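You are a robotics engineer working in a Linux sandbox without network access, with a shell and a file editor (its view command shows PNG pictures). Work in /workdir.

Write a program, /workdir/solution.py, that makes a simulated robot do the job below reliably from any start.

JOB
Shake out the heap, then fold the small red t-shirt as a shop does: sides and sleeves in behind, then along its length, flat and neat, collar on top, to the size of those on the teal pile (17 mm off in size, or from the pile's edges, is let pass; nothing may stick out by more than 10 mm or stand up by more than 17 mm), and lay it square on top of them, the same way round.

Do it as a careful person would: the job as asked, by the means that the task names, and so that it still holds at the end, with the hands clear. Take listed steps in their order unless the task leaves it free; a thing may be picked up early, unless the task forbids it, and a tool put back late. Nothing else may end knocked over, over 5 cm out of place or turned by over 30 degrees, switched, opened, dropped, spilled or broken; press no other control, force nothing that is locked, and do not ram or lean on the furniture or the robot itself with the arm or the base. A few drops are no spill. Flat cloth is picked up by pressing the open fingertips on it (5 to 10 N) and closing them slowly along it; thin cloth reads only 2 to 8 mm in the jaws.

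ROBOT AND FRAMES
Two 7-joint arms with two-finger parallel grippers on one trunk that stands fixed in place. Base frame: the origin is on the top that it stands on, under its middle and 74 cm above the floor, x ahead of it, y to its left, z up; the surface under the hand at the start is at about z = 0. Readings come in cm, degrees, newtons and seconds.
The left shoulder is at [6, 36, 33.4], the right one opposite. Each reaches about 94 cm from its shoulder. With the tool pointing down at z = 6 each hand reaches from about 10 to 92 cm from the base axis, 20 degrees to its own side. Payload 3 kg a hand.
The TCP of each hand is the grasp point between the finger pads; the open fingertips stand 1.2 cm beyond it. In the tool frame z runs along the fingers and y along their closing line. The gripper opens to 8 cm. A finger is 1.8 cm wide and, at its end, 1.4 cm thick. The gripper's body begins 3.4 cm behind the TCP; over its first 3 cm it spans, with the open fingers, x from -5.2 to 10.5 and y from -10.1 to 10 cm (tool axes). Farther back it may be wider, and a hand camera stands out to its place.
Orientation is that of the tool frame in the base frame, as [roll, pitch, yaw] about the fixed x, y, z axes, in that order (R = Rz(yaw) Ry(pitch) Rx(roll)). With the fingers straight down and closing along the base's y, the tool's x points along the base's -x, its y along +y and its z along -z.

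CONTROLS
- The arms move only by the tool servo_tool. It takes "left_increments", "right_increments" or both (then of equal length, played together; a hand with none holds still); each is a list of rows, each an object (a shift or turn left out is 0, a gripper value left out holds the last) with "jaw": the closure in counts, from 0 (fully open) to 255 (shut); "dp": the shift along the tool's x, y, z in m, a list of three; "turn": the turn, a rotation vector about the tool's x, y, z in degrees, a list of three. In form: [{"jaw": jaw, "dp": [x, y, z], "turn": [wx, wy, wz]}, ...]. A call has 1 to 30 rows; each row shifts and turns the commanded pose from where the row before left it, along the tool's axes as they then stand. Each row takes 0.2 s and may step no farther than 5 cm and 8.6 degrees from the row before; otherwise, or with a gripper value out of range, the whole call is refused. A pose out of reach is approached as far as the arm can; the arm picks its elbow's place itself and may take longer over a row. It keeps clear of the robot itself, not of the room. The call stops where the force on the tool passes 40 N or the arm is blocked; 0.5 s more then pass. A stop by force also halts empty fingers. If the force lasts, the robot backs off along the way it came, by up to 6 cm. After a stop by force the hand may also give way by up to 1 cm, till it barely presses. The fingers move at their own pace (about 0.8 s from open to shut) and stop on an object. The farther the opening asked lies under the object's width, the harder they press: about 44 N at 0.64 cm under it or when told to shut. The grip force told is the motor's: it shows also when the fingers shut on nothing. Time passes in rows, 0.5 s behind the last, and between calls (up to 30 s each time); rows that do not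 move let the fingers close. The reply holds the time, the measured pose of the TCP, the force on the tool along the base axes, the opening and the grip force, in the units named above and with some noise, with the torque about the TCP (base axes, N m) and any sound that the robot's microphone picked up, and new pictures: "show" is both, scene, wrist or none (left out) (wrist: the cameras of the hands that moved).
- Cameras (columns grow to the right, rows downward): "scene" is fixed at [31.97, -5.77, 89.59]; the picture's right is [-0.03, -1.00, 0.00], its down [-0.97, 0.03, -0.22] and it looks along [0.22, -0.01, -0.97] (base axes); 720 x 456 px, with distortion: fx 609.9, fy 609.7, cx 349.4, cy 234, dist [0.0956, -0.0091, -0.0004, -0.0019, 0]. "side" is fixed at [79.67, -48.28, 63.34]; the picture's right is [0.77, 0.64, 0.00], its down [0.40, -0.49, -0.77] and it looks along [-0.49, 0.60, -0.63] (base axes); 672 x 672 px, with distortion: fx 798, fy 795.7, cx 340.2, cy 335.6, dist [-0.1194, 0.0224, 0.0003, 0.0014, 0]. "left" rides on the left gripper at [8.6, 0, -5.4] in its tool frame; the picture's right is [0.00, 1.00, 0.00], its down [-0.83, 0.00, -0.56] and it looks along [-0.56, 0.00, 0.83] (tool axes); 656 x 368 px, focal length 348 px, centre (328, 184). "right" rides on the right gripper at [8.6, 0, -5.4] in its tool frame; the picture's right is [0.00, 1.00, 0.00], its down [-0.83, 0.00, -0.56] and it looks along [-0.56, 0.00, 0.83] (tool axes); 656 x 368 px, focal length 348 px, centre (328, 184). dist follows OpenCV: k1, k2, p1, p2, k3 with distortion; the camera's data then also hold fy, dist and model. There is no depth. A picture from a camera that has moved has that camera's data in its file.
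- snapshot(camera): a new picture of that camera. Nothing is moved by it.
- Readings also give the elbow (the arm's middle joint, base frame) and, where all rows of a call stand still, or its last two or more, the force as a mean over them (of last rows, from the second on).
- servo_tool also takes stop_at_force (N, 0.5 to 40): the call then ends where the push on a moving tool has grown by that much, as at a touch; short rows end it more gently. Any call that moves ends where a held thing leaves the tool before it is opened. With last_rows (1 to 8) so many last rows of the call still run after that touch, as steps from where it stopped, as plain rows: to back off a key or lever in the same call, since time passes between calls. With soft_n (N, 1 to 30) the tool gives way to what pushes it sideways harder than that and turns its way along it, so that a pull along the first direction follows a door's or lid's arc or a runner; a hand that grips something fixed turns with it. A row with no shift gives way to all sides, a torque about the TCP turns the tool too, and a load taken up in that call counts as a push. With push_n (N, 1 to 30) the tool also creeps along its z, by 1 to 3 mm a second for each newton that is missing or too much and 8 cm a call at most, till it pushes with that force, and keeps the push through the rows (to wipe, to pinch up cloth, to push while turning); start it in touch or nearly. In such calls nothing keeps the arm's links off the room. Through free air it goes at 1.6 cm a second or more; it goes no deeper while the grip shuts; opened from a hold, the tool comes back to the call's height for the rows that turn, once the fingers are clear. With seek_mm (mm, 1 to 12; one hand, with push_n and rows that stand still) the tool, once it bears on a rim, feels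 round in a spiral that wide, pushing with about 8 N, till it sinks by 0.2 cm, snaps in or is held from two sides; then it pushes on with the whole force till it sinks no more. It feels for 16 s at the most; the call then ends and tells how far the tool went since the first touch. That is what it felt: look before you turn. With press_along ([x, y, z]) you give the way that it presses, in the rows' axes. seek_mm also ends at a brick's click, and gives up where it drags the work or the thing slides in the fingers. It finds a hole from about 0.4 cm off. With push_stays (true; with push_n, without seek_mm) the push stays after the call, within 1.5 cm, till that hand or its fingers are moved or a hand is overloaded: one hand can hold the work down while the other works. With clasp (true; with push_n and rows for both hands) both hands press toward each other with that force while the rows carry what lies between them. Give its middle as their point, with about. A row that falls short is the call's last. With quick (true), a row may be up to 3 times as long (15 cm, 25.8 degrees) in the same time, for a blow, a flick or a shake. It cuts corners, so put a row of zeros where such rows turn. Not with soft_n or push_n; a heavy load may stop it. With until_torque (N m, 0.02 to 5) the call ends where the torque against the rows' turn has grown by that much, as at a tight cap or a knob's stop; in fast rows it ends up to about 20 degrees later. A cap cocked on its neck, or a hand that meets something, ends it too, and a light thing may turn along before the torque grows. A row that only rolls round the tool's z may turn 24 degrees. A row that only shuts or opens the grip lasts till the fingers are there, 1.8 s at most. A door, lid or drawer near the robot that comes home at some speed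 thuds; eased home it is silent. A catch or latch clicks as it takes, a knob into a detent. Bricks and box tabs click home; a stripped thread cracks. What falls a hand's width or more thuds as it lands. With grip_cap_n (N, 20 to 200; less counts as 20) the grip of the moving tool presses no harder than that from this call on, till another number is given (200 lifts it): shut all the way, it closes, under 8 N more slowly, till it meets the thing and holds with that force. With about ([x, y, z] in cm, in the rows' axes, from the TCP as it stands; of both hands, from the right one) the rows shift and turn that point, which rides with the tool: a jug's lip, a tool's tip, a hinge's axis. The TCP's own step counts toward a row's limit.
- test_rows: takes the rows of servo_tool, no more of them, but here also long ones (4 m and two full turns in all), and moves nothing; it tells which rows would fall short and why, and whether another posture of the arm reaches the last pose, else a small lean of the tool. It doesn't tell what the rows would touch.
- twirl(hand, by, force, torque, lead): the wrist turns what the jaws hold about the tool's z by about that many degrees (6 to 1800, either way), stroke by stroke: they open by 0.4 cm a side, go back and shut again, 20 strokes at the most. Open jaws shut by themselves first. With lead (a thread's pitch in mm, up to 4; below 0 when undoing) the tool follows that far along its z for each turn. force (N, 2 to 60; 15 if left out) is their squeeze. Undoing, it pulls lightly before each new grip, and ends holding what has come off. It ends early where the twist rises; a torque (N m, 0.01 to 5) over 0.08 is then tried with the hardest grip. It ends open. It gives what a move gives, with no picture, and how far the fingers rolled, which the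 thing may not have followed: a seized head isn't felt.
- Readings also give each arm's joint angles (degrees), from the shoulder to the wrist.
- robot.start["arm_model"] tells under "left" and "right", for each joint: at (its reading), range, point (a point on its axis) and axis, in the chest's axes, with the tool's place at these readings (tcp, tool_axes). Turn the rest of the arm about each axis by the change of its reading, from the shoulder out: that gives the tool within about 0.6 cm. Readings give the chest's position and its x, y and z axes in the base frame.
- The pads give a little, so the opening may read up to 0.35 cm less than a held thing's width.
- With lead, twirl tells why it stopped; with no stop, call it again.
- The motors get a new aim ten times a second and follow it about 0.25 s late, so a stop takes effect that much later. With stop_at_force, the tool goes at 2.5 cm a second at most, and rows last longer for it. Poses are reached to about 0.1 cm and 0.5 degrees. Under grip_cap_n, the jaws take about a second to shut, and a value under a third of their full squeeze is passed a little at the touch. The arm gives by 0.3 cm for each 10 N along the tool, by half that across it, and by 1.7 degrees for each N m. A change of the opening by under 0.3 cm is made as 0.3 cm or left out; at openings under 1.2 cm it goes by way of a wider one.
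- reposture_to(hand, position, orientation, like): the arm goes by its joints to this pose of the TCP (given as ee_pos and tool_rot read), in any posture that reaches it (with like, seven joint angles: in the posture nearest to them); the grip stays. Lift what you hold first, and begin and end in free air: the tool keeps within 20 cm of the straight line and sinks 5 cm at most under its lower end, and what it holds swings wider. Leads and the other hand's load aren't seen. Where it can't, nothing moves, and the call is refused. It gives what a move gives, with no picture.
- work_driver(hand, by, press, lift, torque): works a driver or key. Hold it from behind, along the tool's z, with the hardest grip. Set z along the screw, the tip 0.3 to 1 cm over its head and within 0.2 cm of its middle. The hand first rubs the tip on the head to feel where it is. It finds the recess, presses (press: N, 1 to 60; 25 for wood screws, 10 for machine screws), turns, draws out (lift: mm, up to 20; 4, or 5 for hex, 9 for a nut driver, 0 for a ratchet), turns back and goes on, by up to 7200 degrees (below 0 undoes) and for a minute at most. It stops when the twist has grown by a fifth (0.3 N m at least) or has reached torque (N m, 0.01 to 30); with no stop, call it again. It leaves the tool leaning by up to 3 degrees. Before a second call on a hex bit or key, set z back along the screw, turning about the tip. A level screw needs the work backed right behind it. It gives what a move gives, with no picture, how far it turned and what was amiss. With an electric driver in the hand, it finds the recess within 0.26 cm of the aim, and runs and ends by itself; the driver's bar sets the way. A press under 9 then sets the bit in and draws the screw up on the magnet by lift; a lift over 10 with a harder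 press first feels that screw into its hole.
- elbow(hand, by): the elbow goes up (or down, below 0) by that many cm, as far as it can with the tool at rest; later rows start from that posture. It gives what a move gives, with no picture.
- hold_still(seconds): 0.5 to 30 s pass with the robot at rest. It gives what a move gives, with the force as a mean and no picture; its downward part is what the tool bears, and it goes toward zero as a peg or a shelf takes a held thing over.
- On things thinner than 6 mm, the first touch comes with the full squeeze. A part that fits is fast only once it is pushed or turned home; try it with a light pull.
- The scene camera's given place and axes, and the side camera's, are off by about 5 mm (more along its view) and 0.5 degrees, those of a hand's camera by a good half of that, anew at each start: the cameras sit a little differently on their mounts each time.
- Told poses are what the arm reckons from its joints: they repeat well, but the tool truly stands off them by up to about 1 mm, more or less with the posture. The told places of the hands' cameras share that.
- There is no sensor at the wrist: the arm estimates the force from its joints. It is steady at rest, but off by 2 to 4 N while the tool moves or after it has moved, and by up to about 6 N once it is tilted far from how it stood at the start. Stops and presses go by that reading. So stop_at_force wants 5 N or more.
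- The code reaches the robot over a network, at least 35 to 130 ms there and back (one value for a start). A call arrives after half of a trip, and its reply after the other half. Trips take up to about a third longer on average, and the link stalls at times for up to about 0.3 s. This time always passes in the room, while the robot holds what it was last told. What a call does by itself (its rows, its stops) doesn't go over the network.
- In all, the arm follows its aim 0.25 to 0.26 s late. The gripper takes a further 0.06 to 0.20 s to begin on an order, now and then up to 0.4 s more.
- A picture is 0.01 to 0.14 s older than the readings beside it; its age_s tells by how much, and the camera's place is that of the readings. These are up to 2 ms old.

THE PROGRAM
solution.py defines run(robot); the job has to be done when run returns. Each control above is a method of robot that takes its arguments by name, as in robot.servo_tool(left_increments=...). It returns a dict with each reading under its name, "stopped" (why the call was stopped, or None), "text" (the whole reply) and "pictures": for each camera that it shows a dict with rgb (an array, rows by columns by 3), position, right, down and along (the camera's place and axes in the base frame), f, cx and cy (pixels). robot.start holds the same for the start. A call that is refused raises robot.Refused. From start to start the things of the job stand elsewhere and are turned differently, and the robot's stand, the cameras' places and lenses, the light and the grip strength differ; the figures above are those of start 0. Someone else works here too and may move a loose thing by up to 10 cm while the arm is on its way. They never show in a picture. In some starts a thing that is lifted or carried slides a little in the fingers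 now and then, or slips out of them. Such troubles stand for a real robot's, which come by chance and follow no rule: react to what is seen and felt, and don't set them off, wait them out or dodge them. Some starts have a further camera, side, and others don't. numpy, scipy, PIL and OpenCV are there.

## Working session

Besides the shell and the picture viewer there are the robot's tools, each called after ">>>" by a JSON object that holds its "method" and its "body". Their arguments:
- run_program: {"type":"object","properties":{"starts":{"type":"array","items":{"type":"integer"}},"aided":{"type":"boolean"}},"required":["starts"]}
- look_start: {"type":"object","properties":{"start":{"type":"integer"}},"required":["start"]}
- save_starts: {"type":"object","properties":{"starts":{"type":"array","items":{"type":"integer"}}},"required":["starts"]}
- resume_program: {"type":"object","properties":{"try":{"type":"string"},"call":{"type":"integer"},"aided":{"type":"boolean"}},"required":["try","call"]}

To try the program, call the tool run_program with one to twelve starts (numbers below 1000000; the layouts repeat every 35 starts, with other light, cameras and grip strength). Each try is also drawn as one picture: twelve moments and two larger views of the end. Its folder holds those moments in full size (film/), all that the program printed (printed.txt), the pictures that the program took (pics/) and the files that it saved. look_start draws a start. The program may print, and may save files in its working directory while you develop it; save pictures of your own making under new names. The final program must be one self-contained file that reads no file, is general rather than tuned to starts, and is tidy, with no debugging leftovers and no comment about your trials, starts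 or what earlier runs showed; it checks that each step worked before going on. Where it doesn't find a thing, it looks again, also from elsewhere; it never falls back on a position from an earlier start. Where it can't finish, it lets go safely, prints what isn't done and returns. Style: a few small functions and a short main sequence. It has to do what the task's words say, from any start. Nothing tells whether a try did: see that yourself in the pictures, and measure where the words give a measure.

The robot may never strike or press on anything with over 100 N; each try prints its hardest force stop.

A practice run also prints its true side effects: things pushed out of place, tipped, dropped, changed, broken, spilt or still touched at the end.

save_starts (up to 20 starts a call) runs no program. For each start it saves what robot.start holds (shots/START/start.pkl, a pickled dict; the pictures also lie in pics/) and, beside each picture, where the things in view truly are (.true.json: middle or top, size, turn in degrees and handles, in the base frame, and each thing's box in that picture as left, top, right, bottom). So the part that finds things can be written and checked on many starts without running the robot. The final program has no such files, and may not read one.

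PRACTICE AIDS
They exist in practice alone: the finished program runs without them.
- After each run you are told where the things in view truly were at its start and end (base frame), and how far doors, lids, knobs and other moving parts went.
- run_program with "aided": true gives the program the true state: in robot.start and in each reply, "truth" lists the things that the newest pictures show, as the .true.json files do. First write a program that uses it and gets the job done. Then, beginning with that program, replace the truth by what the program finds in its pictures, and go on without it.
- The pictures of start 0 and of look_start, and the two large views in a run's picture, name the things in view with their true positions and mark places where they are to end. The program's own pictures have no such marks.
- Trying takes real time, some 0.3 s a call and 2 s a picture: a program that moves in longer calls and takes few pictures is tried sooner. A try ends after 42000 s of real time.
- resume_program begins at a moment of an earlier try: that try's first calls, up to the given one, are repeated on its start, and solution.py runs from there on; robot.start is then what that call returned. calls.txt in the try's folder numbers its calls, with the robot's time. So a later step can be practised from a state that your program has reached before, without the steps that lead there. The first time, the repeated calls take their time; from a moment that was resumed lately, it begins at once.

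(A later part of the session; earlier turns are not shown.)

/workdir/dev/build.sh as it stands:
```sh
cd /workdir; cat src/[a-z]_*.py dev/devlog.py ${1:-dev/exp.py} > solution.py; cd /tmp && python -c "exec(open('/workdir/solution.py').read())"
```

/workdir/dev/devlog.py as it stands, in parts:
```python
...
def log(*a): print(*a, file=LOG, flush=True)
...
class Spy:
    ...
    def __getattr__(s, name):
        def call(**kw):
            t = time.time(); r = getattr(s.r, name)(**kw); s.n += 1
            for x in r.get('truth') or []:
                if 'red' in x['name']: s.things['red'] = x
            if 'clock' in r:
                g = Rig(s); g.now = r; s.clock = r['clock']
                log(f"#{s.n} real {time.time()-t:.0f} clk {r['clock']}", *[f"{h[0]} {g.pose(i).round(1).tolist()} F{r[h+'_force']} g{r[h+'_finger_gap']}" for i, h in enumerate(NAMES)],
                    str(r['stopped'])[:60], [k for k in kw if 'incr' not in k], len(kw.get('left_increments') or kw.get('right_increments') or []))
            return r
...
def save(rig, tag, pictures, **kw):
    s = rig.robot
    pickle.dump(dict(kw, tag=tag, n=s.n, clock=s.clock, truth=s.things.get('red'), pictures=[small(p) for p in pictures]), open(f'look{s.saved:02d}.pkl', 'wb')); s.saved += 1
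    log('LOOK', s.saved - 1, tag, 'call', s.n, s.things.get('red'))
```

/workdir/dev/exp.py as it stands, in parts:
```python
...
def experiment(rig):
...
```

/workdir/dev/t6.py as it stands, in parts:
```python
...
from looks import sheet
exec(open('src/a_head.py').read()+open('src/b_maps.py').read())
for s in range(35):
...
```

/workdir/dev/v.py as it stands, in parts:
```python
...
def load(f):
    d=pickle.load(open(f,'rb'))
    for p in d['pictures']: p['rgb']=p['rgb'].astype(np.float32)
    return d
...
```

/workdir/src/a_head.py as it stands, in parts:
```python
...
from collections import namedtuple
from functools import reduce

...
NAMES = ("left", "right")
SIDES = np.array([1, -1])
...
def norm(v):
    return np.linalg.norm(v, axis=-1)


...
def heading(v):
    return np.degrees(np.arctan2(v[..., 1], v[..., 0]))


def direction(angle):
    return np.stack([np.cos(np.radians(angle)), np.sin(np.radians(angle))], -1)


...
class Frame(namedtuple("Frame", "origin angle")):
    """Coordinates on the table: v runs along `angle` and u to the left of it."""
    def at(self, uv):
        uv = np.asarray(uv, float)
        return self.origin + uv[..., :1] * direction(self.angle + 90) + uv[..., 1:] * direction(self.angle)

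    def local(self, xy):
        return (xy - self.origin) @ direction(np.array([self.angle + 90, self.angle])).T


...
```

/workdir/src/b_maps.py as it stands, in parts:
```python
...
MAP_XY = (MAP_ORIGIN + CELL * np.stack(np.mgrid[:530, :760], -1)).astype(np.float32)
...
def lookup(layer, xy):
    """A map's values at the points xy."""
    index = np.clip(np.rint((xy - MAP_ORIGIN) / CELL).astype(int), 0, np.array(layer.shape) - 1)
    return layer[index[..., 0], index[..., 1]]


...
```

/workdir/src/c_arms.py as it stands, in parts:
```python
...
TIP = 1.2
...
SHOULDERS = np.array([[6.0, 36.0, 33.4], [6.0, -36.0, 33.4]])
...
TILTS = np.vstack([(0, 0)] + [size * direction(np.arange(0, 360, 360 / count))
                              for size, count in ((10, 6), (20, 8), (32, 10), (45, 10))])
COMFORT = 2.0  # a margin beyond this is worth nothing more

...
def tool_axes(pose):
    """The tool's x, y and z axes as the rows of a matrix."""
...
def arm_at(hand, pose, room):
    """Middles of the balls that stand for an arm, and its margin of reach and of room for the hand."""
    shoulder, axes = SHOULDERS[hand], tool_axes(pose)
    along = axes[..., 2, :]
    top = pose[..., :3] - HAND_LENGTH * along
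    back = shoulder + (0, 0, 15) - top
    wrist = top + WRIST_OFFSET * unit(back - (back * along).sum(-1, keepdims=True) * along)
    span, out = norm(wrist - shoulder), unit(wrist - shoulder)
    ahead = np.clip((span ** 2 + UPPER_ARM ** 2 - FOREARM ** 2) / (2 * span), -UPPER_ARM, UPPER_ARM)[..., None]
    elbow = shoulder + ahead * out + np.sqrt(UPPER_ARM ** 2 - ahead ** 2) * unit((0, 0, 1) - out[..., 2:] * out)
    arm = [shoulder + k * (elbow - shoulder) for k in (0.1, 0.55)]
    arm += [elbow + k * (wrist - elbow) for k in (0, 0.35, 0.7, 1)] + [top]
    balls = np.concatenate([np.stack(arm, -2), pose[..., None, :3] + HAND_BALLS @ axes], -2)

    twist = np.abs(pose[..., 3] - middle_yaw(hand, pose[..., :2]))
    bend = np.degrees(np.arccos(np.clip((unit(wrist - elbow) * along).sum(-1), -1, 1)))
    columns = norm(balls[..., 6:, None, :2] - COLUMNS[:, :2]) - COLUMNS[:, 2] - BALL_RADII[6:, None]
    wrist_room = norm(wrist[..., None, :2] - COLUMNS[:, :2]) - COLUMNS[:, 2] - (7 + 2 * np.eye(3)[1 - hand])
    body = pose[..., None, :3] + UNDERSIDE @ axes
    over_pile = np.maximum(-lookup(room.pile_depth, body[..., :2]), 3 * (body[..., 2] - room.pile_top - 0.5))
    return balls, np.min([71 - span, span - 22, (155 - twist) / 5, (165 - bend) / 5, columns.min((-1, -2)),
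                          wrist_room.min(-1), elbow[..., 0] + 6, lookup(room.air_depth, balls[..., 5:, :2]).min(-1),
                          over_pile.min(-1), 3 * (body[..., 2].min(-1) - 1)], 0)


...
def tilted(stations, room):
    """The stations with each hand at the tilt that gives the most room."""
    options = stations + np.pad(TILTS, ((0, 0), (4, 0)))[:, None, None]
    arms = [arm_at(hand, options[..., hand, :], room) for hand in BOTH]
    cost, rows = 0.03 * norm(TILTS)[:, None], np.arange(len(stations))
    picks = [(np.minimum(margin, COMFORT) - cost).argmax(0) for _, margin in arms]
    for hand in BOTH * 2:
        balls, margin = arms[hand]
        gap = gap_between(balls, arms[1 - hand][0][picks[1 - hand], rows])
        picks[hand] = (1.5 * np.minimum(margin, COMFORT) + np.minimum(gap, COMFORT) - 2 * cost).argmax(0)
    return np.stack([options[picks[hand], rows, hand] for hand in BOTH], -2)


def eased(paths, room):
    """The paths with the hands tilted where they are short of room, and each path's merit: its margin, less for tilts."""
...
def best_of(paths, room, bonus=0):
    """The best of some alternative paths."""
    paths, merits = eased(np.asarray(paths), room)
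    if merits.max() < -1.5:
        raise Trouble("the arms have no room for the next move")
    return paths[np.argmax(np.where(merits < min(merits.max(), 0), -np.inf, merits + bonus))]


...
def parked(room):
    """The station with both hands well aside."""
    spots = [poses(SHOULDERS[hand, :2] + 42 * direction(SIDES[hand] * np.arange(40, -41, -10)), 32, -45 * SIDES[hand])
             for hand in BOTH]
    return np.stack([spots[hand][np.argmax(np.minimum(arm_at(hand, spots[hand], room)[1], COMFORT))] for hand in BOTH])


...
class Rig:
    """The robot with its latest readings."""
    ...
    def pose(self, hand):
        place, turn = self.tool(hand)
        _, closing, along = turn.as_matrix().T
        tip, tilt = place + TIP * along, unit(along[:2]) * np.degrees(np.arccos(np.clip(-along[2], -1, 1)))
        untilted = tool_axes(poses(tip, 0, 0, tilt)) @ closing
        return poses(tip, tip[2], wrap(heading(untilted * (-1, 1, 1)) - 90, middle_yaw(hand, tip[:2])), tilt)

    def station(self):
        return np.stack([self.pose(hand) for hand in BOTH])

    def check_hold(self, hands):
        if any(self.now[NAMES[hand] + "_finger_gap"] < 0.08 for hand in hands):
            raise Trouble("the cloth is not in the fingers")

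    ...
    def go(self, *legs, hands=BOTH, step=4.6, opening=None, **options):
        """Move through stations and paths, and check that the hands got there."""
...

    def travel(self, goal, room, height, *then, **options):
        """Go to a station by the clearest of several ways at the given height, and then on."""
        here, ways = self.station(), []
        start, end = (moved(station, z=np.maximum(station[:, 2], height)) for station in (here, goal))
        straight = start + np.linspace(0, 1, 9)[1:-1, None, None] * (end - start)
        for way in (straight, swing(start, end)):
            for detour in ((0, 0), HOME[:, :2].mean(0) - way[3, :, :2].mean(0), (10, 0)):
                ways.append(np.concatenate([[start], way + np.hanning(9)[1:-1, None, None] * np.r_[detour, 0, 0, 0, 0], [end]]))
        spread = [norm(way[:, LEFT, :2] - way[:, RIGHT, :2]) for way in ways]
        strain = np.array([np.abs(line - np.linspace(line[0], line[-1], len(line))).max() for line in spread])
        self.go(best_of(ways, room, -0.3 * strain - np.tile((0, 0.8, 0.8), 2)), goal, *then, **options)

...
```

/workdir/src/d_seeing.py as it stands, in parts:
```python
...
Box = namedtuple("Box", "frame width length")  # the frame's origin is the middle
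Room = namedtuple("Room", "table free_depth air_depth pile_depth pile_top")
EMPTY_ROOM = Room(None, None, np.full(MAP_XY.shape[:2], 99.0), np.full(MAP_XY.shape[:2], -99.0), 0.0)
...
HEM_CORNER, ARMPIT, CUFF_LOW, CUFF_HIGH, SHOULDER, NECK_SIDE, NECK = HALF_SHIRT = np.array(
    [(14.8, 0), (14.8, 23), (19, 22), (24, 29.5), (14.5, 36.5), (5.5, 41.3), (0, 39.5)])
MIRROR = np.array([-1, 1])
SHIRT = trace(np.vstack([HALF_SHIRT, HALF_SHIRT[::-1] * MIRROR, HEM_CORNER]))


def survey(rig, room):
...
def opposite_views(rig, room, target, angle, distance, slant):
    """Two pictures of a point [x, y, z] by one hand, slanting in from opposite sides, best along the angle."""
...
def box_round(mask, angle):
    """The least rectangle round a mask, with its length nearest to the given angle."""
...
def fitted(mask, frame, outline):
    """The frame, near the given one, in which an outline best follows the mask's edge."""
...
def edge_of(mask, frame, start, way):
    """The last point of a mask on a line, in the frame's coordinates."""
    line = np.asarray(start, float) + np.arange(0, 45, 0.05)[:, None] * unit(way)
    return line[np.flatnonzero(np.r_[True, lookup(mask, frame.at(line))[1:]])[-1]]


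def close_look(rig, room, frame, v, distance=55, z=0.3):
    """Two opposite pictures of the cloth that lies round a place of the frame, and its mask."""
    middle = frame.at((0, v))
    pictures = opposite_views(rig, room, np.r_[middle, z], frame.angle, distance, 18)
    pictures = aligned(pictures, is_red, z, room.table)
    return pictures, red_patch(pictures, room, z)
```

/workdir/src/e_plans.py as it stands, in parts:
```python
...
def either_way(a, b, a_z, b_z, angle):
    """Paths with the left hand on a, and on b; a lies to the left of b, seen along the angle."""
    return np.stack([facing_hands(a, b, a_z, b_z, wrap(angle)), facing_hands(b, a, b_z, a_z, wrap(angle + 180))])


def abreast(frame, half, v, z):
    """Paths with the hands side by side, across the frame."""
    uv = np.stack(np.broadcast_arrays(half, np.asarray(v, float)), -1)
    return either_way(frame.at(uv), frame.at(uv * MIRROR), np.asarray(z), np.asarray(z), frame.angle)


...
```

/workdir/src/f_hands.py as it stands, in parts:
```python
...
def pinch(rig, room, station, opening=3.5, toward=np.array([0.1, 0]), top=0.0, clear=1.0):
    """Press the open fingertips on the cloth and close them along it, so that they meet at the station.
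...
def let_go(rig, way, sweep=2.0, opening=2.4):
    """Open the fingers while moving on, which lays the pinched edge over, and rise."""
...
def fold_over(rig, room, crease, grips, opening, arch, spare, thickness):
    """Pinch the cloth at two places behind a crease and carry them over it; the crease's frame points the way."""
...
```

View /workdir/viz/a.jpg

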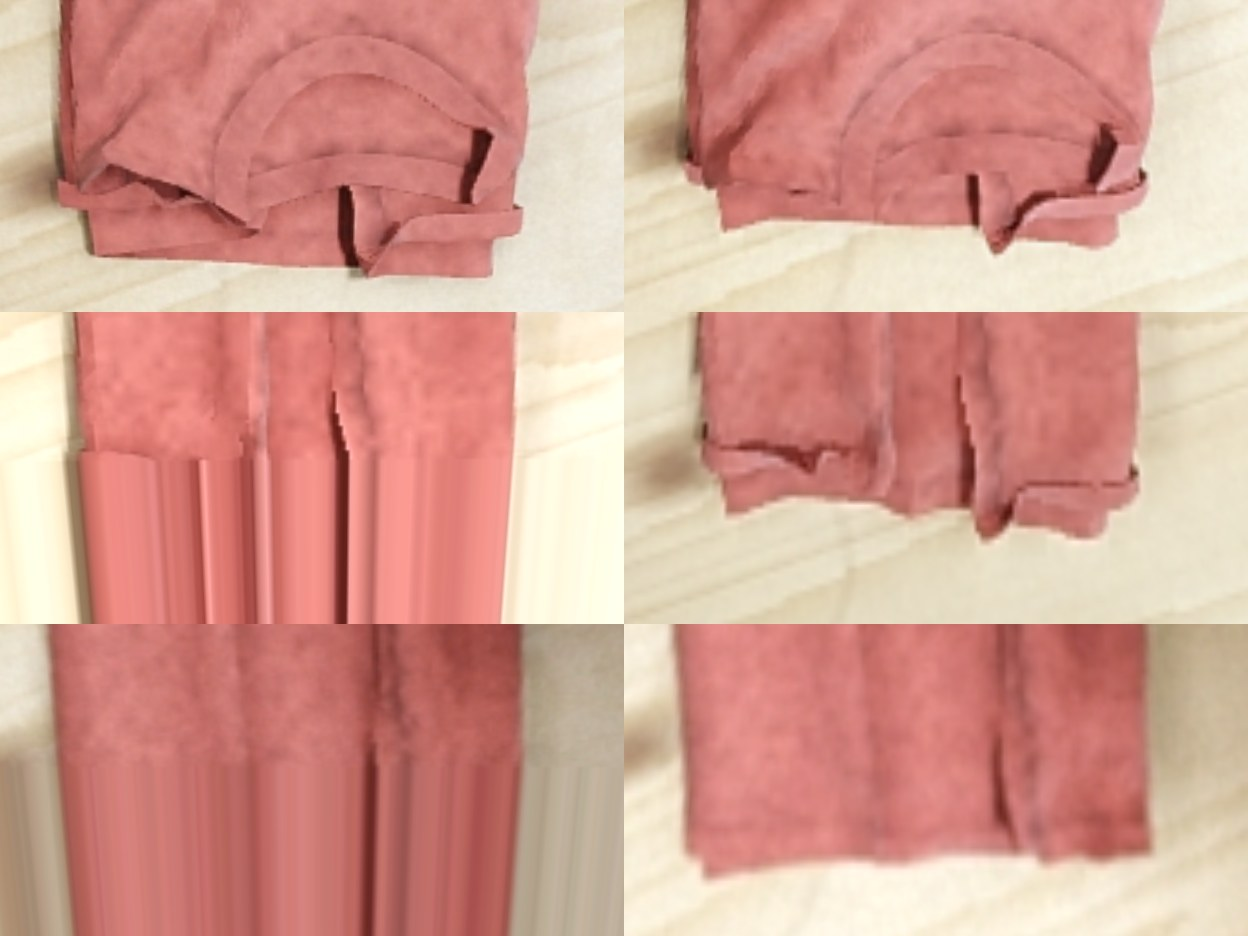

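```bash
cd /workdir; python - <<'E'
import re
p='src/c_arms.py'; s=open(p).read()
s=s.replace('''                              for size, count in ((10, 6), (20, 8), (32, 10), (45, 10))])
''','''                              for size, count in ((10, 6), (20, 8), (32, 10), (45, 10))])  # along and across the yaw
''')
s=s.replace('''    options = stations + np.pad(TILTS, ((0, 0), (4, 0)))[:, None, None]
    arms''','''    along, across = TILTS.T[:, :, None, None, None]
    across = np.where(stations[..., 2:3] < 4, 0, across)  # on the table both fingers have to touch
    options = np.repeat(stations[None], len(TILTS), 0)
    options[..., 4:] += along * direction(stations[..., 3]) + across * direction(stations[..., 3] + 90)
    arms''')
s=s.replace('''    cost, rows = 0.03 * norm(TILTS)[:, None], np.arange(len(stations))
    picks = [(np.minimum(margin, COMFORT) - cost).argmax(0) for _, margin in arms]
''','''    costs, rows = 0.03 * np.moveaxis(norm((options - stations)[..., 4:]), -1, 0), np.arange(len(stations))
    picks = [(np.minimum(margin, COMFORT) - cost).argmax(0) for (_, margin), cost in zip(arms, costs)]
''')
s=s.replace("np.minimum(gap, COMFORT) - 2 * cost).argmax(0)","np.minimum(gap, COMFORT) - 2 * costs[hand]).argmax(0)")
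s=s.replace("span - 22,","span - 23,")
s=s.replace('''        here, ways = self.station(), []
''','''        self.raise_elbows()
        here, ways = self.station(), []
''')
s=s.replace('''    def travel(self''','''    def raise_elbows(self):
        for hand in BOTH:
            sag = arm_at(hand, self.pose(hand), EMPTY_ROOM)[0][2, 2] - self.now[NAMES[hand] + "_elbow"][2]
            if sag > 4:
                with suppress(self.robot.Refused):
                    self.now = self.robot.elbow(hand=NAMES[hand], by=float(sag))

    def travel(self''')
open(p,'w').write(s)
p='src/a_head.py'; s=open(p).read()
s=s.replace("from functools","from contextlib import suppress\nfrom functools"); open(p,'w').write(s)
p='src/d_seeing.py'; s=open(p).read()
s=s.replace("[(14.8, 0), (14.8, 23), (19, 22), (24, 29.5), (14.5, 36.5), (5.5, 41.3), (0, 39.5)])","[(15.9, 0), (15.9, 23.8), (20, 24), (24.5, 31), (14, 39.1), (5.2, 42.5), (0, 41.5)])")
s=s.replace('''HEM_CORNER]))
''','''HEM_CORNER]))
BODY = SHIRT[(SHIRT[:, 1] < ARMPIT[1] - 2) | (np.abs(SHIRT[:, 0]) < SHOULDER[0] - 1)]
''')
open(p,'w').write(s)
E
cat >> dev/devlog.py <<'E'
import os
def claim():
    for k in range(1000):
        try: os.mkdir(f'/workdir/dev/claims/{k}'); return k
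        except FileExistsError: pass
def restore(run, look):
    r = pickle.load(open(f'/workdir/runs/{run}/room.pkl', 'rb')); pickle.dump(r, open('room.pkl', 'wb'))
    d = pickle.load(open(f'/workdir/runs/{run}/look{look:02d}.pkl', 'rb'))
    return Room(*r['room']), Box(Frame(*r['pile'][0]), *r['pile'][1:]), Frame(*d['frame']), d.get('mask')
def which(rig, table):
    """the entry of table {(run, call): ...} whose logged pose equals the present one"""
    import re
    best = []
    for (run, call) in table:
        lines = [l for l in open(f'/workdir/runs/{run}/log.txt') if l.startswith('#') and int(l.split()[0][1:]) <= call]
        p = np.array([eval(x) for x in re.findall(r' [lr] (\[[^\]]*\])', lines[-1])])
        best.append((np.abs(p - rig.station())[:, :3].sum(), run, call))
    log('WHICH', sorted(best)); return min(best)[1:]
def looker(rig, room):
    def look(tag, frame, v, distance=55, z=0.3):
        pictures, mask = close_look(rig, room, frame, v, distance, z); save(rig, tag, pictures, mask=mask, frame=tuple(frame))
        t = rig.robot.things.get('red') or {}; print(tag, rig.robot.n, t.get('lies_open'), t.get('top_z'), end='; '); return mask
    return look
def run(robot):
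    rig = Rig(Spy(robot))
    try: experiment(rig)
    except Trouble as e: print('TROUBLE', rig.robot.n, e); log('TROUBLE', e, rig.now['text'])
E
sed -i '1,4d' dev/exp.py; head -3 dev/exp.py
echo 'rm -rf /workdir/dev/claims; mkdir /workdir/dev/claims' >> dev/build.sh
grep -n "LOOK" runs/012_start{0,1,11}/log.txt | cut -c1-80; grep -c . runs/012_start11/calls.txt; sed -n 38,50p runs/012_start11/calls.txt | cut -c1-150; grep -E "^#4[0-8] " runs/012_start{0,1}/log.txt | cut -c1-200
```

```text
def experiment(rig):
    rng = np.random.default_rng(int(abs(rig.station().sum()) * 100))
    P = dict(bite=rng.choice([1.6, 2.2]), arch=rng.choice([0.4, 0.75]), sbite=rng.choice([2.2, 3.2]), tbite=rng.choice([3.5, 4.5])); log('PARAMS', P); print({k: float(v) for k, v in P.items()})
runs/012_start0/log.txt:22:LOOK 0 tips call 31 {'name': 'small red t-shirt', 'ce
runs/012_start0/log.txt:36:LOOK 1 flat call 43 {'name': 'small red t-shirt', 'ce
runs/012_start0/log.txt:41:LOOK 2 neck call 48 {'name': 'small red t-shirt', 'ce
runs/012_start0/log.txt:51:LOOK 3 side1 call 57 {'name': 'small red t-shirt', 'c
runs/012_start0/log.txt:61:LOOK 4 side-1 call 66 {'name': 'small red t-shirt', '
runs/012_start1/log.txt:21:LOOK 0 tips call 30 {'name': 'small red t-shirt', 'ce
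runs/012_start1/log.txt:35:LOOK 1 flat call 42 {'name': 'small red t-shirt', 'ce
runs/012_start1/log.txt:40:LOOK 2 neck call 47 {'name': 'small red t-shirt', 'ce
runs/012_start1/log.txt:49:LOOK 3 side1 call 55 {'name': 'small red t-shirt', 'c
runs/012_start11/log.txt:22:LOOK 0 tips call 31 {'name': 'small red t-shirt', 'c
runs/012_start11/log.txt:36:LOOK 1 flat call 43 {'name': 'small red t-shirt', 'c
runs/012_start11/log.txt:41:LOOK 2 neck call 48 {'name': 'small red t-shirt', 'c
runs/012_start11/log.txt:52:LOOK 3 side1 call 58 {'name': 'small red t-shirt', '
runs/012_start11/log.txt:63:LOOK 4 side-1 call 68 {'name': 'small red t-shirt', 
runs/012_start11/log.txt:72:LOOK 5 length call 76 {'name': 'small red t-shirt', 
79
38 98.1 s servo_tool
39 103.9 s servo_tool
40 110.9 s servo_tool
41 111.0 s snapshot
42 117.5 s servo_tool
43 117.6 s snapshot
44 120.0 s servo_tool
45 120.2 s snapshot
46 126.8 s servo_tool
47 128.0 s servo_tool
48 128.2 s snapshot
49 134.8 s servo_tool
50 136.8 s servo_tool
runs/012_start0/log.txt:#40 real 3 clk 110.5 l [45.5, -14.7, 44.9, -209.9, 7.0, -3.8] F[0.8, -0.5, 0.8] g2.44 r [47.4, -43.2, 32.0, 45.1, -0.1, -0.2] F[-1.5, 0.5, -2.5] g2.41 None [] 21
runs/012_start0/log.txt:#42 real 4 clk 117.9 l [29.2, -5.3, 44.9, -30.1, -6.8, 3.8] F[0.6, 0.2, 0.3] g2.44 r [47.3, -43.3, 32.0, 45.2, -0.0, 0.3] F[-1.1, -0.2, -0.8] g2.41 None [] 29
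runs/012_start0/log.txt:#44 real 2 clk 120.5 l [49.1, -17.4, 22.7, -29.2, -9.7, 5.3] F[1.3, -0.1, 0.7] g2.44 r [47.3, -43.2, 32.1, 45.1, 0.1, -0.2] F[0.1, 0.3, -0.1] g2.41 None [] 8
runs/012_start0/log.txt:#46 real 4 clk 127.2 l [51.0, -18.4, 29.9, -201.0, 8.5, -4.7] F[-0.9, -1.3, 1.6] g2.44 r [47.3, -43.2, 32.1, 45.1, 0.1, 0.2] F[-0.4, 0.3, 0.2] g2.41 None [] 30
runs/012_start0/log.txt:#47 real 1 clk 128.4 l [51.1, -18.5, 22.8, -209.4, 9.8, -5.5] F[0.3, -0.8, 0.5] g2.44 r [47.3, -43.3, 32.0, 44.8, 0.1, -0.1] F[-0.8, 0.1, -0.1] g2.41 None [] 3
runs/012_start1/log.txt:#41 real 4 clk 120.6 l [42.5, 56.9, 31.9, -45.2, 0.0, 0.1] F[0.9, 0.5, -2.1] g2.45 r [34.2, -10.3, 44.8, -30.2, -6.5, 4.1] F[0.8, -0.6, 1.2] g2.41 None [] 29
runs/012_start1/log.txt:#43 real 2 clk 123.2 l [42.3, 57.0, 32.0, -45.2, 0.0, 0.1] F[0.6, 1.2, -2.5] g2.45 r [54.8, -22.5, 22.7, -29.9, -9.8, 5.5] F[-0.6, -0.7, 0.3] g2.41 None [] 8
runs/012_start1/log.txt:#45 real 4 clk 130.0 l [42.3, 57.0, 31.9, -44.8, -0.3, -0.0] F[0.3, 0.2, -1.8] g2.45 r [56.7, -23.5, 30.0, 141.8, 8.7, -5.2] F[-0.3, -1.3, 0.2] g2.41 None [] 30
runs/012_start1/log.txt:#46 real 1 clk 131.2 l [42.3, 57.0, 32.1, -44.8, -0.2, 0.1] F[0.7, 0.0, -2.2] g2.45 r [56.7, -23.5, 22.8, 149.8, 9.6, -5.5] F[0.0, -1.0, -0.4] g2.41 None [] 3
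runs/012_start1/log.txt:#48 real 6 clk 136.1 l [32.0, 7.0, 1.1, -30.0, 0.3, -0.2] F[-0.4, -0.8, -2.9] g3.23 r [59.4, -0.6, 1.1, 149.7, -0.2, 0.2] F[-0.8, -0.3, 1.4] g3.23 None [] 19
```

```bash
cd /workdir; cat dev/build.sh; tail -30 dev/devlog.py | head -12; grep -n "raise_elbows\|suppress\|BODY" src/*.py; ls dev/claims 2>/dev/null
```

```text
cd /workdir; cat src/[a-z]_*.py dev/devlog.py ${1:-dev/exp.py} > solution.py; cd /tmp && python -c "exec(open('/workdir/solution.py').read())"
rm -rf /workdir/dev/claims; mkdir /workdir/dev/claims
    s = rig.robot
    pickle.dump(dict(kw, tag=tag, n=s.n, clock=s.clock, truth=s.things.get('red'), pictures=[small(p) for p in pictures]), open(f'look{s.saved:02d}.pkl', 'wb')); s.saved += 1
    log('LOOK', s.saved - 1, tag, 'call', s.n, s.things.get('red'))
import os
def claim():
    for k in range(1000):
        try: os.mkdir(f'/workdir/dev/claims/{k}'); return k
        except FileExistsError: pass
def restore(run, look):
    r = pickle.load(open(f'/workdir/runs/{run}/room.pkl', 'rb')); pickle.dump(r, open('room.pkl', 'wb'))
    d = pickle.load(open(f'/workdir/runs/{run}/look{look:02d}.pkl', 'rb'))
    return Room(*r['room']), Box(Frame(*r['pile'][0]), *r['pile'][1:]), Frame(*d['frame']), d.get('mask')
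src/a_head.py:7:from contextlib import suppress
src/c_arms.py:215:    def raise_elbows(self):
src/c_arms.py:219:                with suppress(self.robot.Refused):
src/c_arms.py:224:        self.raise_elbows()
src/d_seeing.py:14:BODY = SHIRT[(SHIRT[:, 1] < ARMPIT[1] - 2) | (np.abs(SHIRT[:, 0]) < SHOULDER[0] - 1)]
```

```bash
cd /workdir; cat > dev/e13.py <<'E'
def side_grips(mask, frame, side, bite=2.2):
    uv = frame.local(MAP_XY[mask]); cuff = uv[np.argmax(side * uv[:, 0] - 0.15 * uv[:, 1])]
    hem_v = edge_of(mask, frame, (side * 12, 10), (0, -1))[1] + 1.3
    grips = np.array([edge_of(mask, frame, (0, hem_v + 1), (side, 0)) - (side * bite, 1), cuff - (side * 2.6, 0)]); log('GRIPS', grips)
    return grips
def drag(rig, room, frame, grips, side, by):
    way = direction(frame.angle + 90 * side); g = frame.at(grips[::-side])
    k = np.array([0, 0.15, 0.85, 1])[:, None]; z = np.array([0.5, 1.5, 1.5, 0.8])
    path = best_of(either_way(g[0] + by * k * way, g[1] + by * k * way, z, z, frame.angle - 90 * side), room)
    pinch(rig, room, path[0], 3.2, -way); rig.check_hold(BOTH)
    rig.go(path[1:], step=1.6); let_go(rig, way, 1.0)
def finish(rig, room, pile, look, frame, mask, P):
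    top = 4.2
    L = frame.local(MAP_XY[mask])[:, 1].max()
    ends = np.array([edge_of(mask, frame, (side * 6.5, 10), (0, -1)) for side in SIDES]); log('ENDS', ends, L)
    fold_over(rig, room, Frame(frame.at((0, L - 22)), frame.angle), frame.at(ends + (0, 2.4)), 3.6, 0.6, -1.0, P['lz'])
    mask = look('length', frame, 31, 42, 0.8)
    box = box_round(mask, frame.angle); log('BOX', box); f = box.frame
    print('packet', rig.robot.n, round(box.width, 1), round(box.length, 1), end='; ')
    ends = np.array([edge_of(mask, f, (side * 6.5, 0), (0, -1)) for side in SIDES]); v = ends[:, 1].mean() + P['tbite']; hang = box.length / 2 - v
    target = Frame(pile.frame.origin, pile.frame.angle + 180)
    lift = abreast(f, 6.5, v + hang * np.array([0, 0.1, 0.5, 0.9, 1]), np.array([1, 4, 0.6 * hang, hang, hang + 9]))
    put = abreast(target, 6.5, -v - np.array([hang + 3, hang + 3, hang / 2 + 3, 3, 0]), top + np.array([hang + 5, hang + 1, hang / 2 + 1, 2.6, 1.6]))
    (lift, m1), (put, m2) = eased(lift, room), eased(put, room); way = np.minimum(m1, m2).argmax(); log('TRANSFER', m1, m2)
    pinch(rig, room, lift[way, 0], P['tbite'] + 1.5, direction(f.angle), 1.0, 1.5); rig.check_hold(BOTH)
    rig.go(lift[way, 1:], step=2.5); rig.check_hold(BOTH)
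    rig.travel(put[way, 0], room, hang + 9, step=3); rig.go(put[way, 1:], step=1.6); rig.check_hold(BOTH)
    let_go(rig, direction(target.angle), 0.5, 4)
    look('pile', target, 0, 42, top + 0.6)
    save(rig, 'slant', opposite_views(rig, room, np.r_[target.origin, top], target.angle + 45, 36, 50), frame=tuple(target))
def experiment(rig):
    run, call = which(rig, [('012_start11', 43), ('012_start0', 43), ('012_start1', 42)])
    room, pile, frame, mask = restore(run, 1); look = looker(rig, room)
    frame = fitted(mask, frame, BODY); log('FRAME', frame)
    first = 1 if lookup(room.free_depth, frame.at((30, 30))) > lookup(room.free_depth, frame.at((-30, 30))) else -1
    for side in (first, -first):
        drag(rig, room, frame, side_grips(mask, frame, side), side, 11)
        frame = Frame(frame.at((side * 11, 0)), frame.angle)
        mask = look(f'drag{side}', frame, 21, 60); frame = fitted(mask, frame, BODY); log('FRAME', frame)
    for k, side in enumerate((first, -first)):
        fold_over(rig, room, Frame(frame.at((side * 9.2, 0)), frame.angle - 90 * side), frame.at(side_grips(mask, frame, side)), 3.2, 0.75, 0.4, 1.2 + 0.4 * k)
        mask = look(f'side{side}', frame, 21, 60)
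    finish(rig, room, pile, look, frame, mask, dict(lz=2.2, tbite=3))
E
sh dev/build.sh dev/e13.py
```

```text
(no output)
```

>>> {"method": "resume_program", "body": {"try": "012_start11", "call": 43, "aided": true}}

```text
start 11: the program ran to its end; ended at 123 s after 1 calls; force stops 0; side effects: none; picture: runs/013_start11/film.png
truly, at the start (base frame, cm): small red t-shirt middle [53.8, -6.5, 3.1], its own corners (two of the hem, then the upper outer ends) [[57.0, -5.3, 0.8], [54.4, -4.7, 0.1], [47.8, 1.9, 0.1], [56.8, -16.4, 0.2]], the middle of its top edge [49.5, -8.4, 0.2], 21% lying open; folded teal t-shirt middle [57.7, 28.2, 3.6], turned 86.0 degrees; folded teal t-shirt middle [56.5, 27.8, 1.5], turned 84.0 degrees; t-shirt tray middle [57.2, 27.8, 0.5], turned 85.0 degrees
truly, at the end (base frame, cm): small red t-shirt middle [39.9, -4.4, 0.5], its own corners (two of the hem, then the upper outer ends) [[13.8, -7.0, 0.2], [28.6, 20.0, 0.4], [57.4, 4.9, 0.1], [39.0, -22.1, 0.1]], the middle of its top edge [56.5, -14.8, 0.2], 91% lying open
TROUBLE 1 a move was cut short: out of reach
```

>>> {"method": "resume_program", "body": {"try": "012_start0", "call": 43, "aided": true}}

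```text
start 0: the program ran to its end; ended at 118 s after 0 calls; force stops 0; side effects: none; picture: runs/014_start0/film.png
truly, at the start (base frame, cm): small red t-shirt middle [55.9, -9.7, 3.1], its own corners (two of the hem, then the upper outer ends) [[59.1, -8.6, 0.8], [56.6, -7.9, 0.1], [50.1, -1.1, 0.1], [58.6, -19.7, 0.2]], the middle of its top edge [51.5, -11.4, 0.2], 21% lying open; folded teal t-shirt middle [54.7, 26.7, 3.6], turned 68.0 degrees; folded teal t-shirt middle [53.8, 26.4, 1.5], turned 65.0 degrees; t-shirt tray middle [54.1, 26.5, 0.5], turned 66.0 degrees
truly, at the end (base frame, cm): small red t-shirt middle [38.1, -10.2, 0.4], its own corners (two of the hem, then the upper outer ends) [[10.6, -12.2, 0.3], [26.8, 15.0, 0.5], [53.7, -0.2, 0.1], [37.9, -29.2, 0.1]], the middle of its top edge [55.2, -20.5, 0.2], 95% lying open
TROUBLE 0 the arms have no room for the next move
```

```bash
cd /workdir; ls -lt --time-style=full-iso runs | head -4; for d in $(ls -t runs | head -2); do ls -l --time-style=full-iso runs/$d | head -20; done
```

```text
total 332
drwxr-xr-x 4 agent agent 4096 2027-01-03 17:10:43.338274928 +0000 014_start0
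drwxr-xr-x 4 agent agent 4096 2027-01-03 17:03:34.522294186 +0000 013_start11
drwxr-xr-x 4 agent agent 4096 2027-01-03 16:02:08.430459724 +0000 012_start11
total 8348
-rw-r--r-- 1 agent agent     859 1970-01-01 00:00:00.000000000 +0000 calls.txt
drwxr-xr-x 2 agent agent    4096 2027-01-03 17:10:43.322274929 +0000 film
-rw-r--r-- 1 agent agent 1632670 1970-01-01 00:00:00.000000000 +0000 film.png
-rw-r--r-- 1 agent agent     340 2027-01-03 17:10:33.582275366 +0000 log.txt
drwxr-xr-x 2 agent agent    4096 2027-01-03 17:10:33.444354547 +0000 pics
-rw-r--r-- 1 agent agent      50 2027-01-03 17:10:33.582275366 +0000 printed.txt
-rw-r--r-- 1 agent agent 6848154 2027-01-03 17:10:33.510275369 +0000 room.pkl
-rw-r--r-- 1 agent agent   44006 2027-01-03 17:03:52.069604985 +0000 solution.py
total 8460
-rw-r--r-- 1 agent agent     879 1970-01-01 00:00:00.000000000 +0000 calls.txt
drwxr-xr-x 2 agent agent    4096 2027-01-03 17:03:34.510294186 +0000 film
-rw-r--r-- 1 agent agent 1745517 1970-01-01 00:00:00.000000000 +0000 film.png
-rw-r--r-- 1 agent agent    1444 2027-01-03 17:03:24.918294617 +0000 log.txt
drwxr-xr-x 2 agent agent    4096 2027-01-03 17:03:21.310990047 +0000 pics
-rw-r--r-- 1 agent agent      45 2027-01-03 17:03:24.918294617 +0000 printed.txt
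-rw-r--r-- 1 agent agent 6848154 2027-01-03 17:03:21.382294776 +0000 room.pkl
-rw-r--r-- 1 agent agent   44006 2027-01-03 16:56:21.268036918 +0000 solution.py
```

```bash
cd /workdir; cut -c1-250 runs/013_start11/log.txt; cut -c1-250 runs/014_start0/log.txt; grep -E "^#(49|50|51) " runs/012_start{0,11}/log.txt | cut -c1-220; grep PLAN runs/012_start{0,11}/log.txt | cut -c1-500
```

```text
WHICH [(np.float64(0.16093580708092375), '012_start11', 43), (np.float64(23.138401393613016), '012_start1', 42), (np.float64(161.60726885090338), '012_start0', 43)]
FRAME Frame(origin=array([21.01,  6.36]), angle=np.float64(-29.600150714914687))
GRIPS [[-13.6    1.6 ]
 [-17.43  27.02]]
#1 real 3 clk 123.0 l [22.7, 6.2, 21.6, -33.3, -3.5, 1.8] F[3.1, -1.2, 3.2] g3.25 r [43.0, -21.8, 24.0, 110.1, -1.5, 0.9] F[0.5, 0.3, -0.1] g3.22 None [] 30
TROUBLE a move was cut short: out of reach clock: 123.0
left_ee_pos: [22.76, 6.12, 22.78]
left_tool_rot: [-179.6, -3.9, 146.7]
left_force: [3.1, -1.2, 3.2]
left_ft_torque: [0.21, 0.42, 0.03]
left_finger_gap: 3.25
left_grasp_force: 0.1
left_joint angles: [163.9, 81.6, -109.1, 154.0, 68.0, 94.3, -25.0]
left_elbow: [-21.5, 19.9, 40.71]
left hand out of reach, approached as far as the arm can: row 21 (row 21: the arm would meet the robot's body; short by 1.8 cm and 0.0 degrees)
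right_ee_pos: [43.0, -21.79, 25.23]
right_tool_rot: [178.9, 1.4, -69.9]
right_force: [0.5, 0.3, -0.1]
right_ft_torque: [0.22, 0.11, 0.08]
right_finger_gap: 3.22
right_grasp_force: 0.0
right_joint angles: [-79.7, 71.4, 108.6, 145.9, -62.7, 84.3, -42.3]
right_elbow: [18.89, -63.19, 45.98]
left joints allow a turn about the tool's z of: [180.0, 0.0]
right joints allow a turn about the tool's z of: [200.0, -170.0]
chest position: [-0.01, 0.0, 33.39]
chest axes: [[1.0, -0.0001, 0.0], [0.0001, 1.0, 0.0], [0.0, 0.0, 1.0]]
WHICH [(np.float64(0.16088146255739044), '012_start0', 43), (np.float64(147.28722959003528), '012_start1', 42), (np.float64(161.48722959003527), '012_start11', 43)]
FRAME Frame(origin=array([19.02,  1.27]), angle=np.float64(-30.72447636464019))
GRIPS [[-13.8    1.35]
 [-18.78  27.57]]
TROUBLE the arms have no room for the next move taken
runs/012_start0/log.txt:#49 real 4 clk 135.2 l [27.7, 14.2, 14.4, -29.3, 1.9, 3.4] F[1.2, 0.2, 0.7] g3.23 r [53.6, 4.1, 14.4, 150.6, -0.1, -0.0] F[0.0, 1.7, -0.8] g3.21 None [] 30
runs/012_start0/log.txt:#50 real 7 clk 136.9 l [27.7, 14.2, 1.0, -29.2, -0.0, -0.1] F[-0.1, 0.7, 0.5] g3.23 r [53.7, 4.1, 1.0, 151.1, 0.3, -0.1] F[-0.4, 0.5, 0.2] g3.21 None [] 3
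runs/012_start0/log.txt:#51 real 35 clk 139.9 l [26.9, 12.9, 0.3, -29.0, 0.0, -0.1] F[0.6, 1.9, 8.6] g0.29 r [53.0, 2.8, 0.4, 151.0, 0.4, -0.0] F[0.2, 2.6, 6.8] g0.27 None ['push_n'] 12
runs/012_start11/log.txt:#49 real 4 clk 134.8 l [56.1, 9.2, 18.4, -203.9, -13.3, 12.9] F[2.0, 0.2, 1.0] g3.25 r [29.4, 19.5, 18.1, -23.8, 12.6, 12.6] F[-0.1, -2.2, -0.5] g3.22 None [] 30
runs/012_start11/log.txt:#50 real 7 clk 136.8 l [55.7, 8.9, 1.0, -206.2, -14.1, 13.9] F[1.0, -1.2, 3.4] g3.25 r [29.7, 19.6, 1.0, -26.0, 0.0, -0.2] F[1.2, -1.3, 0.8] g3.22 None [] 6
runs/012_start11/log.txt:#51 real 34 clk 139.8 l [55.0, 7.5, 0.8, -206.3, -13.8, 14.0] F[2.0, 0.6, 6.8] g0.45 r [29.1, 18.3, 0.4, -25.8, 0.2, -0.2] F[-0.2, 1.7, 5.4] g0.22 None ['push_n'] 12
runs/012_start0/log.txt:PLAN 69.32152915000916 (Frame(origin=array([20.,  0.]), angle=np.float64(-30.0)), np.float64(2.034887321456046)) (Frame(origin=array([ 42.5, -32.5]), angle=np.float64(100.0)), np.float64(0.603331315697613)) (Frame(origin=array([ 25. , -22.5]), angle=np.float64(30.0)), np.float64(2.7638014222186635)) (Frame(origin=array([ 52.5, -17.5]), angle=np.float64(150.0)), np.float64(2.8703509136007193))
runs/012_start11/log.txt:PLAN 60.950279712677 (Frame(origin=array([22.5,  5. ]), angle=np.float64(-30.0)), np.float64(2.2672728147425887)) (Frame(origin=array([ 42.5, -32.5]), angle=np.float64(100.0)), np.float64(0.7000134827508357)) (Frame(origin=array([ 30., -25.]), angle=np.float64(60.0)), np.float64(2.412489790319533)) (Frame(origin=array([ 52.5, -17.5]), angle=np.float64(150.0)), np.float64(2.8703509136007193))
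```

```bash
cd /workdir; python - <<'E'
p='dev/devlog.py'; s=open(p).read()
s=s.replace('''len(kw.get('left_increments') or kw.get('right_increments') or []))''','''len(kw.get('left_increments') or kw.get('right_increments') or []), name[:5],
                    'J', *[np.rint(r[h + '_joint angles']).astype(int).tolist() for h in NAMES], 'E', *[np.rint(r[h + '_elbow']).astype(int).tolist() for h in NAMES])''')
open(p,'w').write(s)
E
cat > dev/e15.py <<'E'
def J(rig): return [np.rint(rig.now[h + '_joint angles']).astype(int).tolist() for h in NAMES], [np.rint(rig.now[h + '_elbow']).astype(int).tolist() for h in NAMES]
def repost(rig, hand, pose):
    axes = tool_axes(pose); h = heading(pose[:2] - SHOULDERS[hand, :2])
    like = [-SIDES[hand] * h, 0, 0, 125, 0, 55, SIDES[hand] * (pose[3] - h)]
    try:
        c = rig.now['clock']
        rig.now = rig.robot.reposture_to(hand=NAMES[hand], position=(pose[:3] - TIP * axes[2]).tolist(), orientation=Rotation.from_matrix(axes.T).as_euler('xyz', degrees=True).tolist(), like=[float(x) for x in like])
        print('repost', hand, pose.round(), np.round(like), round(rig.now['clock'] - c, 1), J(rig), rig.now['stopped'])
    except rig.robot.Refused as e: print('refused', hand, pose.round(), str(e)[:200])
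def experiment(rig):
    room, pile, frame, mask = restore('012_start11', 1)
    print({k: [(j['range']) for j in v['joints']] if isinstance(v, dict) and 'joints' in v else str(v)[:900] for k, v in (rig.now.get('arm_model') or {}).items()})
    print(rig.station().round(), J(rig))
    first = rig.station()
    goal = np.array([[16, -4, 18, -30, 0, 0], [40, -22, 18, 150, 0, 0]], float)
    for k in np.linspace(0, 1, 9)[1:]:
        try: rig.go(first + k * (goal - first))
        except Trouble as e: print(e, rig.now['text'][:0]); break
        print(rig.station()[:, :4].round().tolist(), J(rig))
    for hand in BOTH: repost(rig, hand, rig.pose(hand))
    for hand in BOTH: repost(rig, hand, goal[hand])
    for hand in (1, 0): repost(rig, hand, parked(room)[hand])
    for pose in ([30, 0, 45, -30, -7, 3], [47, -8, 45, -210, 7, -3], [14, -7, 14, -30, 0, 0], [12, -12, 14, -30, 0, 0]): repost(rig, 0, np.array(pose, float))
    print(rig.now['text'])
E
sh dev/build.sh dev/e15.py
```

```text
(no output)
```

>>> {"method": "resume_program", "body": {"try": "012_start11", "call": 43, "aided": true}}

```text
start 11: the program ran to its end; ended at 164 s after 15 calls; force stops 0; side effects: none; picture: runs/015_start11/film.png
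truly, at the start (base frame, cm): small red t-shirt middle [53.8, -6.5, 3.1], its own corners (two of the hem, then the upper outer ends) [[57.0, -5.3, 0.8], [54.4, -4.7, 0.1], [47.8, 1.9, 0.1], [56.8, -16.4, 0.2]], the middle of its top edge [49.5, -8.4, 0.2], 21% lying open; folded teal t-shirt middle [57.7, 28.2, 3.6], turned 86.0 degrees; folded teal t-shirt middle [56.5, 27.8, 1.5], turned 84.0 degrees; t-shirt tray middle [57.2, 27.8, 0.5], turned 85.0 degrees
truly, at the end (base frame, cm): small red t-shirt middle [39.9, -4.4, 0.5], its own corners (two of the hem, then the upper outer ends) [[13.8, -7.0, 0.2], [28.6, 20.0, 0.4], [57.4, 4.9, 0.1], [39.0, -22.1, 0.1]], the middle of its top edge [56.5, -14.8, 0.2], 91% lying open
24. -37.   0.  -0.] [ 27.   0.   0. 125.   0.  55. -10.] 6.7 ([[-22, -89, 51, 174, 51, 93, -54], [-71, 62, 119, 145, -48, 81, 6]], [[-21, 18, 39], [21, -58, 52]]) None
repost 1 [ 36. -13.  30.  71.  -3.   2.] [ 38.   0.   0. 125.   0.  55. -33.] 4.3 ([[-22, -89, 51, 174, 51, 93, -54], [36, -27, 0, 149, 4, 59, -37]], [[-21, 18, 39], [1, -40, 65]]) None
repost 0 [ 16.  -4.  18. -30.   0.   0.] [ 76.   0.   0. 125.   0.  55.  46.] 3.4 ([[70, -9, 7, 153, 2, 37, 44], [36, -27, 0, 149, 4, 59, -37]], [[6, 33, 66], [0, -40, 65]]) None
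repost 1 [ 40. -22.  18. 150.   0.   0.] [  22.    0.    0.  125.    0.   55. -128.] 2.8 ([[70, -9, 7, 153, 2, 36, 44], [41, -18, -21, 160, -10, 37, -120]], [[6, 33, 66], [6, -40, 66]]) None
repost 1 [ 47. -43.  32.  45.   0.   0.] [-10.   0.   0. 125.   0.  55. -55.] 2.3 ([[70, -9, 7, 153, 2, 36, 44], [-9, -22, -1, 142, 0, 60, -55]], [[6, 33, 66], [2, -35, 66]]) None
repost 0 [ 38.  63.  32. -45.   0.   0.] [-40.   0.   0. 125.   0.  55. -85.] 3.9 ([[-38, -22, -2, 142, -1, 60, -85], [-9, -22, -1, 142, 0, 60, -55]], [[2, 34, 66], [2, -35, 66]]) None
repost 0 [ 30.   0.  45. -30.  -7.   3.] [ 56.   0.   0. 125.   0.  55.  26.] 3.7 ([[63, -19, -7, 118, 2, 87, 26], [-9, -22, -1, 142, 0, 60, -55]], [[6, 39, 66], [2, -35, 66]]) None
repost 0 [  47.   -8.   45. -210.    7.   -3.] [  47.    0.    0.  125.    0.   55. -163.] 5.2 ([[56, 2, -8, 98, -3, 72, -162], [-9, -22, -1, 142, 0, 60, -55]], [[12, 29, 65], [2, -35, 66]]) None
repost 0 [ 14.  -7.  14. -30.   0.   0.] [ 79.   0.   0. 125.   0.  55.  49.] 5.8 ([[70, 0, 10, 149, -1, 30, 50], [-9, -22, -1, 142, 0, 60, -55]], [[8, 28, 65], [2, -35, 66]]) None
repost 0 [ 12. -12.  14. -30.   0.   0.] [ 83.   0.   0. 125.   0.  55.  53.] 1.4 ([[91, 7, -8, 140, 1, 33, 52], [-9, -22, -1, 142, 0, 60, -55]], [[7, 24, 64], [2, -35, 66]]) None
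clock: 164.3
left_ee_pos: [11.96, -12.04, 15.16]
left_tool_rot: [179.7, 0.0, 149.7]
left_force: [1.5, 0.3, 0.1]
left_ft_torque: [0.05, 0.15, 0.05]
left_finger_gap: 2.44
left_grasp_force: 0.1
left_joint angles: [90.6, 7.0, -7.5, 140.4, 1.4, 32.8, 51.7]
left_elbow: [6.89, 24.0, 63.82]
right_ee_pos: [47.38, -43.28, 33.16]
right_tool_rot: [180.0, -0.2, -134.9]
right_force: [-0.2, -1.0, 0.4]
right_ft_torque: [0.25, 0.11, -0.07]
right_finger_gap: 2.44
right_grasp_force: 0.0
right_joint angles: [-9.2, -22.0, -0.7, 141.7, -0.5, 60.4, -54.7]
right_elbow: [1.9, -35.39, 65.8]
chest position: [-0.01, 0.0, 33.39]
chest axes: [[1.0, 0.0, 0.0], [0.0, 1.0, 0.0], [0.0, 0.0, 1.0]]
```

```bash
cd /workdir; cut -c1-900 runs/015_start11/printed.txt | head -14
```

```text
{'left': "{'at': [12.85, -10.27, 5.98, 127.62, 1.21, 62.6, 18.21], 'range': [[-164.0, 164.0], [-99.0, 99.0], [-164.0, 164.0], [6.0, 174.0], [-164.0, 164.0], [-33.0, 179.0], [-209.0, 119.0]], 'point': [[6.0, 36.0, 0.0], [6.0, 36.0, 0.0], [0.51, 37.25, 31.1], [8.19, 34.62, 32.56], [44.13, 22.63, 22.21], [44.13, 22.63, 22.21], [52.49, 19.88, 11.51]], 'axis': [[0.0, 0.0, -1.0], [0.2224, 0.9749, 0.0], [0.1738, -0.0396, -0.984], [0.3212, 0.9468, 0.0186], [-0.8435, 0.2771, 0.4602], [0.3121, 0.9501, -0.0001], [0.0001, 0.0001, 1.0]], 'slides': [False, False, False, False, False, False, False], 'tcp': [52.49, 19.88, 1.51], 'tool_axes': [[-1.0, -0.0005, 0.0001], [-0.0005, 1.0, -0.0001], [-0.0001, -0.0001, -1.0]]}", 'right': "{'at': [4.4, -18.73, 4.69, 138.1, 1.64, 60.59, 7.94], 'range': [[-164.0, 164.0], [-99.0, 99.0], [-164.0, 164.0], [6.0, 174.0], [-164.0, 164.0], [-33.0, 179.0], [-209.0, 119.0]]
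[[ 38.  63.  32. -45.   0.   0.]
 [ 32.  -0.  45. -30.  -7.   4.]] ([[83, 37, -129, 140, 30, 68, -110], [-75, 32, 137, 122, -13, 81, 98]], [[14, 22, 62], [15, -46, 64]])
[[35.0, 55.0, 30.0, -43.0], [33.0, -3.0, 42.0, -7.0]] ([[95, 52, -133, 152, 37, 73, -107], [-72, 38, 133, 128, -21, 80, 78]], [[10, 14, 57], [16, -48, 62]])
[[33.0, 46.0, 29.0, -41.0], [34.0, -6.0, 38.0, 15.0]] ([[110, 67, -134, 162, 42, 80, -99], [-71, 45, 129, 134, -28, 79, 58]], [[3, 9, 51], [18, -52, 59]])
[[30.0, 38.0, 27.0, -39.0], [35.0, -8.0, 35.0, 37.0]] ([[134, 75, -138, 171, 40, 82, -79], [-70, 52, 125, 139, -36, 79, 38]], [[-10, 11, 47], [20, -55, 57]])
[[27.0, 29.0, 25.0, -38.0], [36.0, -11.0, 31.0, 60.0]] ([[148, 90, -131, 174, 50, 94, -64], [-71, 59, 121, 143, -44, 80, 17]], [[-18, 14, 39], [21, -57, 53]])
a move was cut short: out of reach 
repost 0 [ 26.  26.  24. -37.   0.  -0.] [ 27.   0.   0. 125.   0.  55. -10.] 6.7 ([[-22, -89, 51, 174, 51, 93, -54], [-71, 62, 119, 145, -48, 81, 6]], [[-21, 18, 39], [21, -58, 52]]) None
repost 1 [ 36. -13.  30.  71.  -3.   2.] [ 38.   0.   0. 125.   0.  55. -33.] 4.3 ([[-22, -89, 51, 174, 51, 93, -54], [36, -27, 0, 149, 4, 59, -37]], [[-21, 18, 39], [1, -40, 65]]) None
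repost 0 [ 16.  -4.  18. -30.   0.   0.] [ 76.   0.   0. 125.   0.  55.  46.] 3.4 ([[70, -9, 7, 153, 2, 37, 44], [36, -27, 0, 149, 4, 59, -37]], [[6, 33, 66], [0, -40, 65]]) None
repost 1 [ 40. -22.  18. 150.   0.   0.] [  22.    0.    0.  125.    0.   55. -128.] 2.8 ([[70, -9, 7, 153, 2, 36, 44], [41, -18, -21, 160, -10, 37, -120]], [[6, 33, 66], [6, -40, 66]]) None
repost 1 [ 47. -43.  32.  45.   0.   0.] [-10.   0.   0. 125.   0.  55. -55.] 2.3 ([[70, -9, 7, 153, 2, 36, 44], [-9, -22, -1, 142, 0, 60, -55]], [[6, 33, 66], [2, -35, 66]]) None
repost 0 [ 38.  63.  32. -45.   0.   0.] [-40.   0.   0. 125.   0.  55. -85.] 3.9 ([[-38, -22, -2, 142, -1, 60, -85], [-9, -22, -1, 142, 0, 60, -55]], [[2, 34, 66], [2, -35, 66]]) None
```

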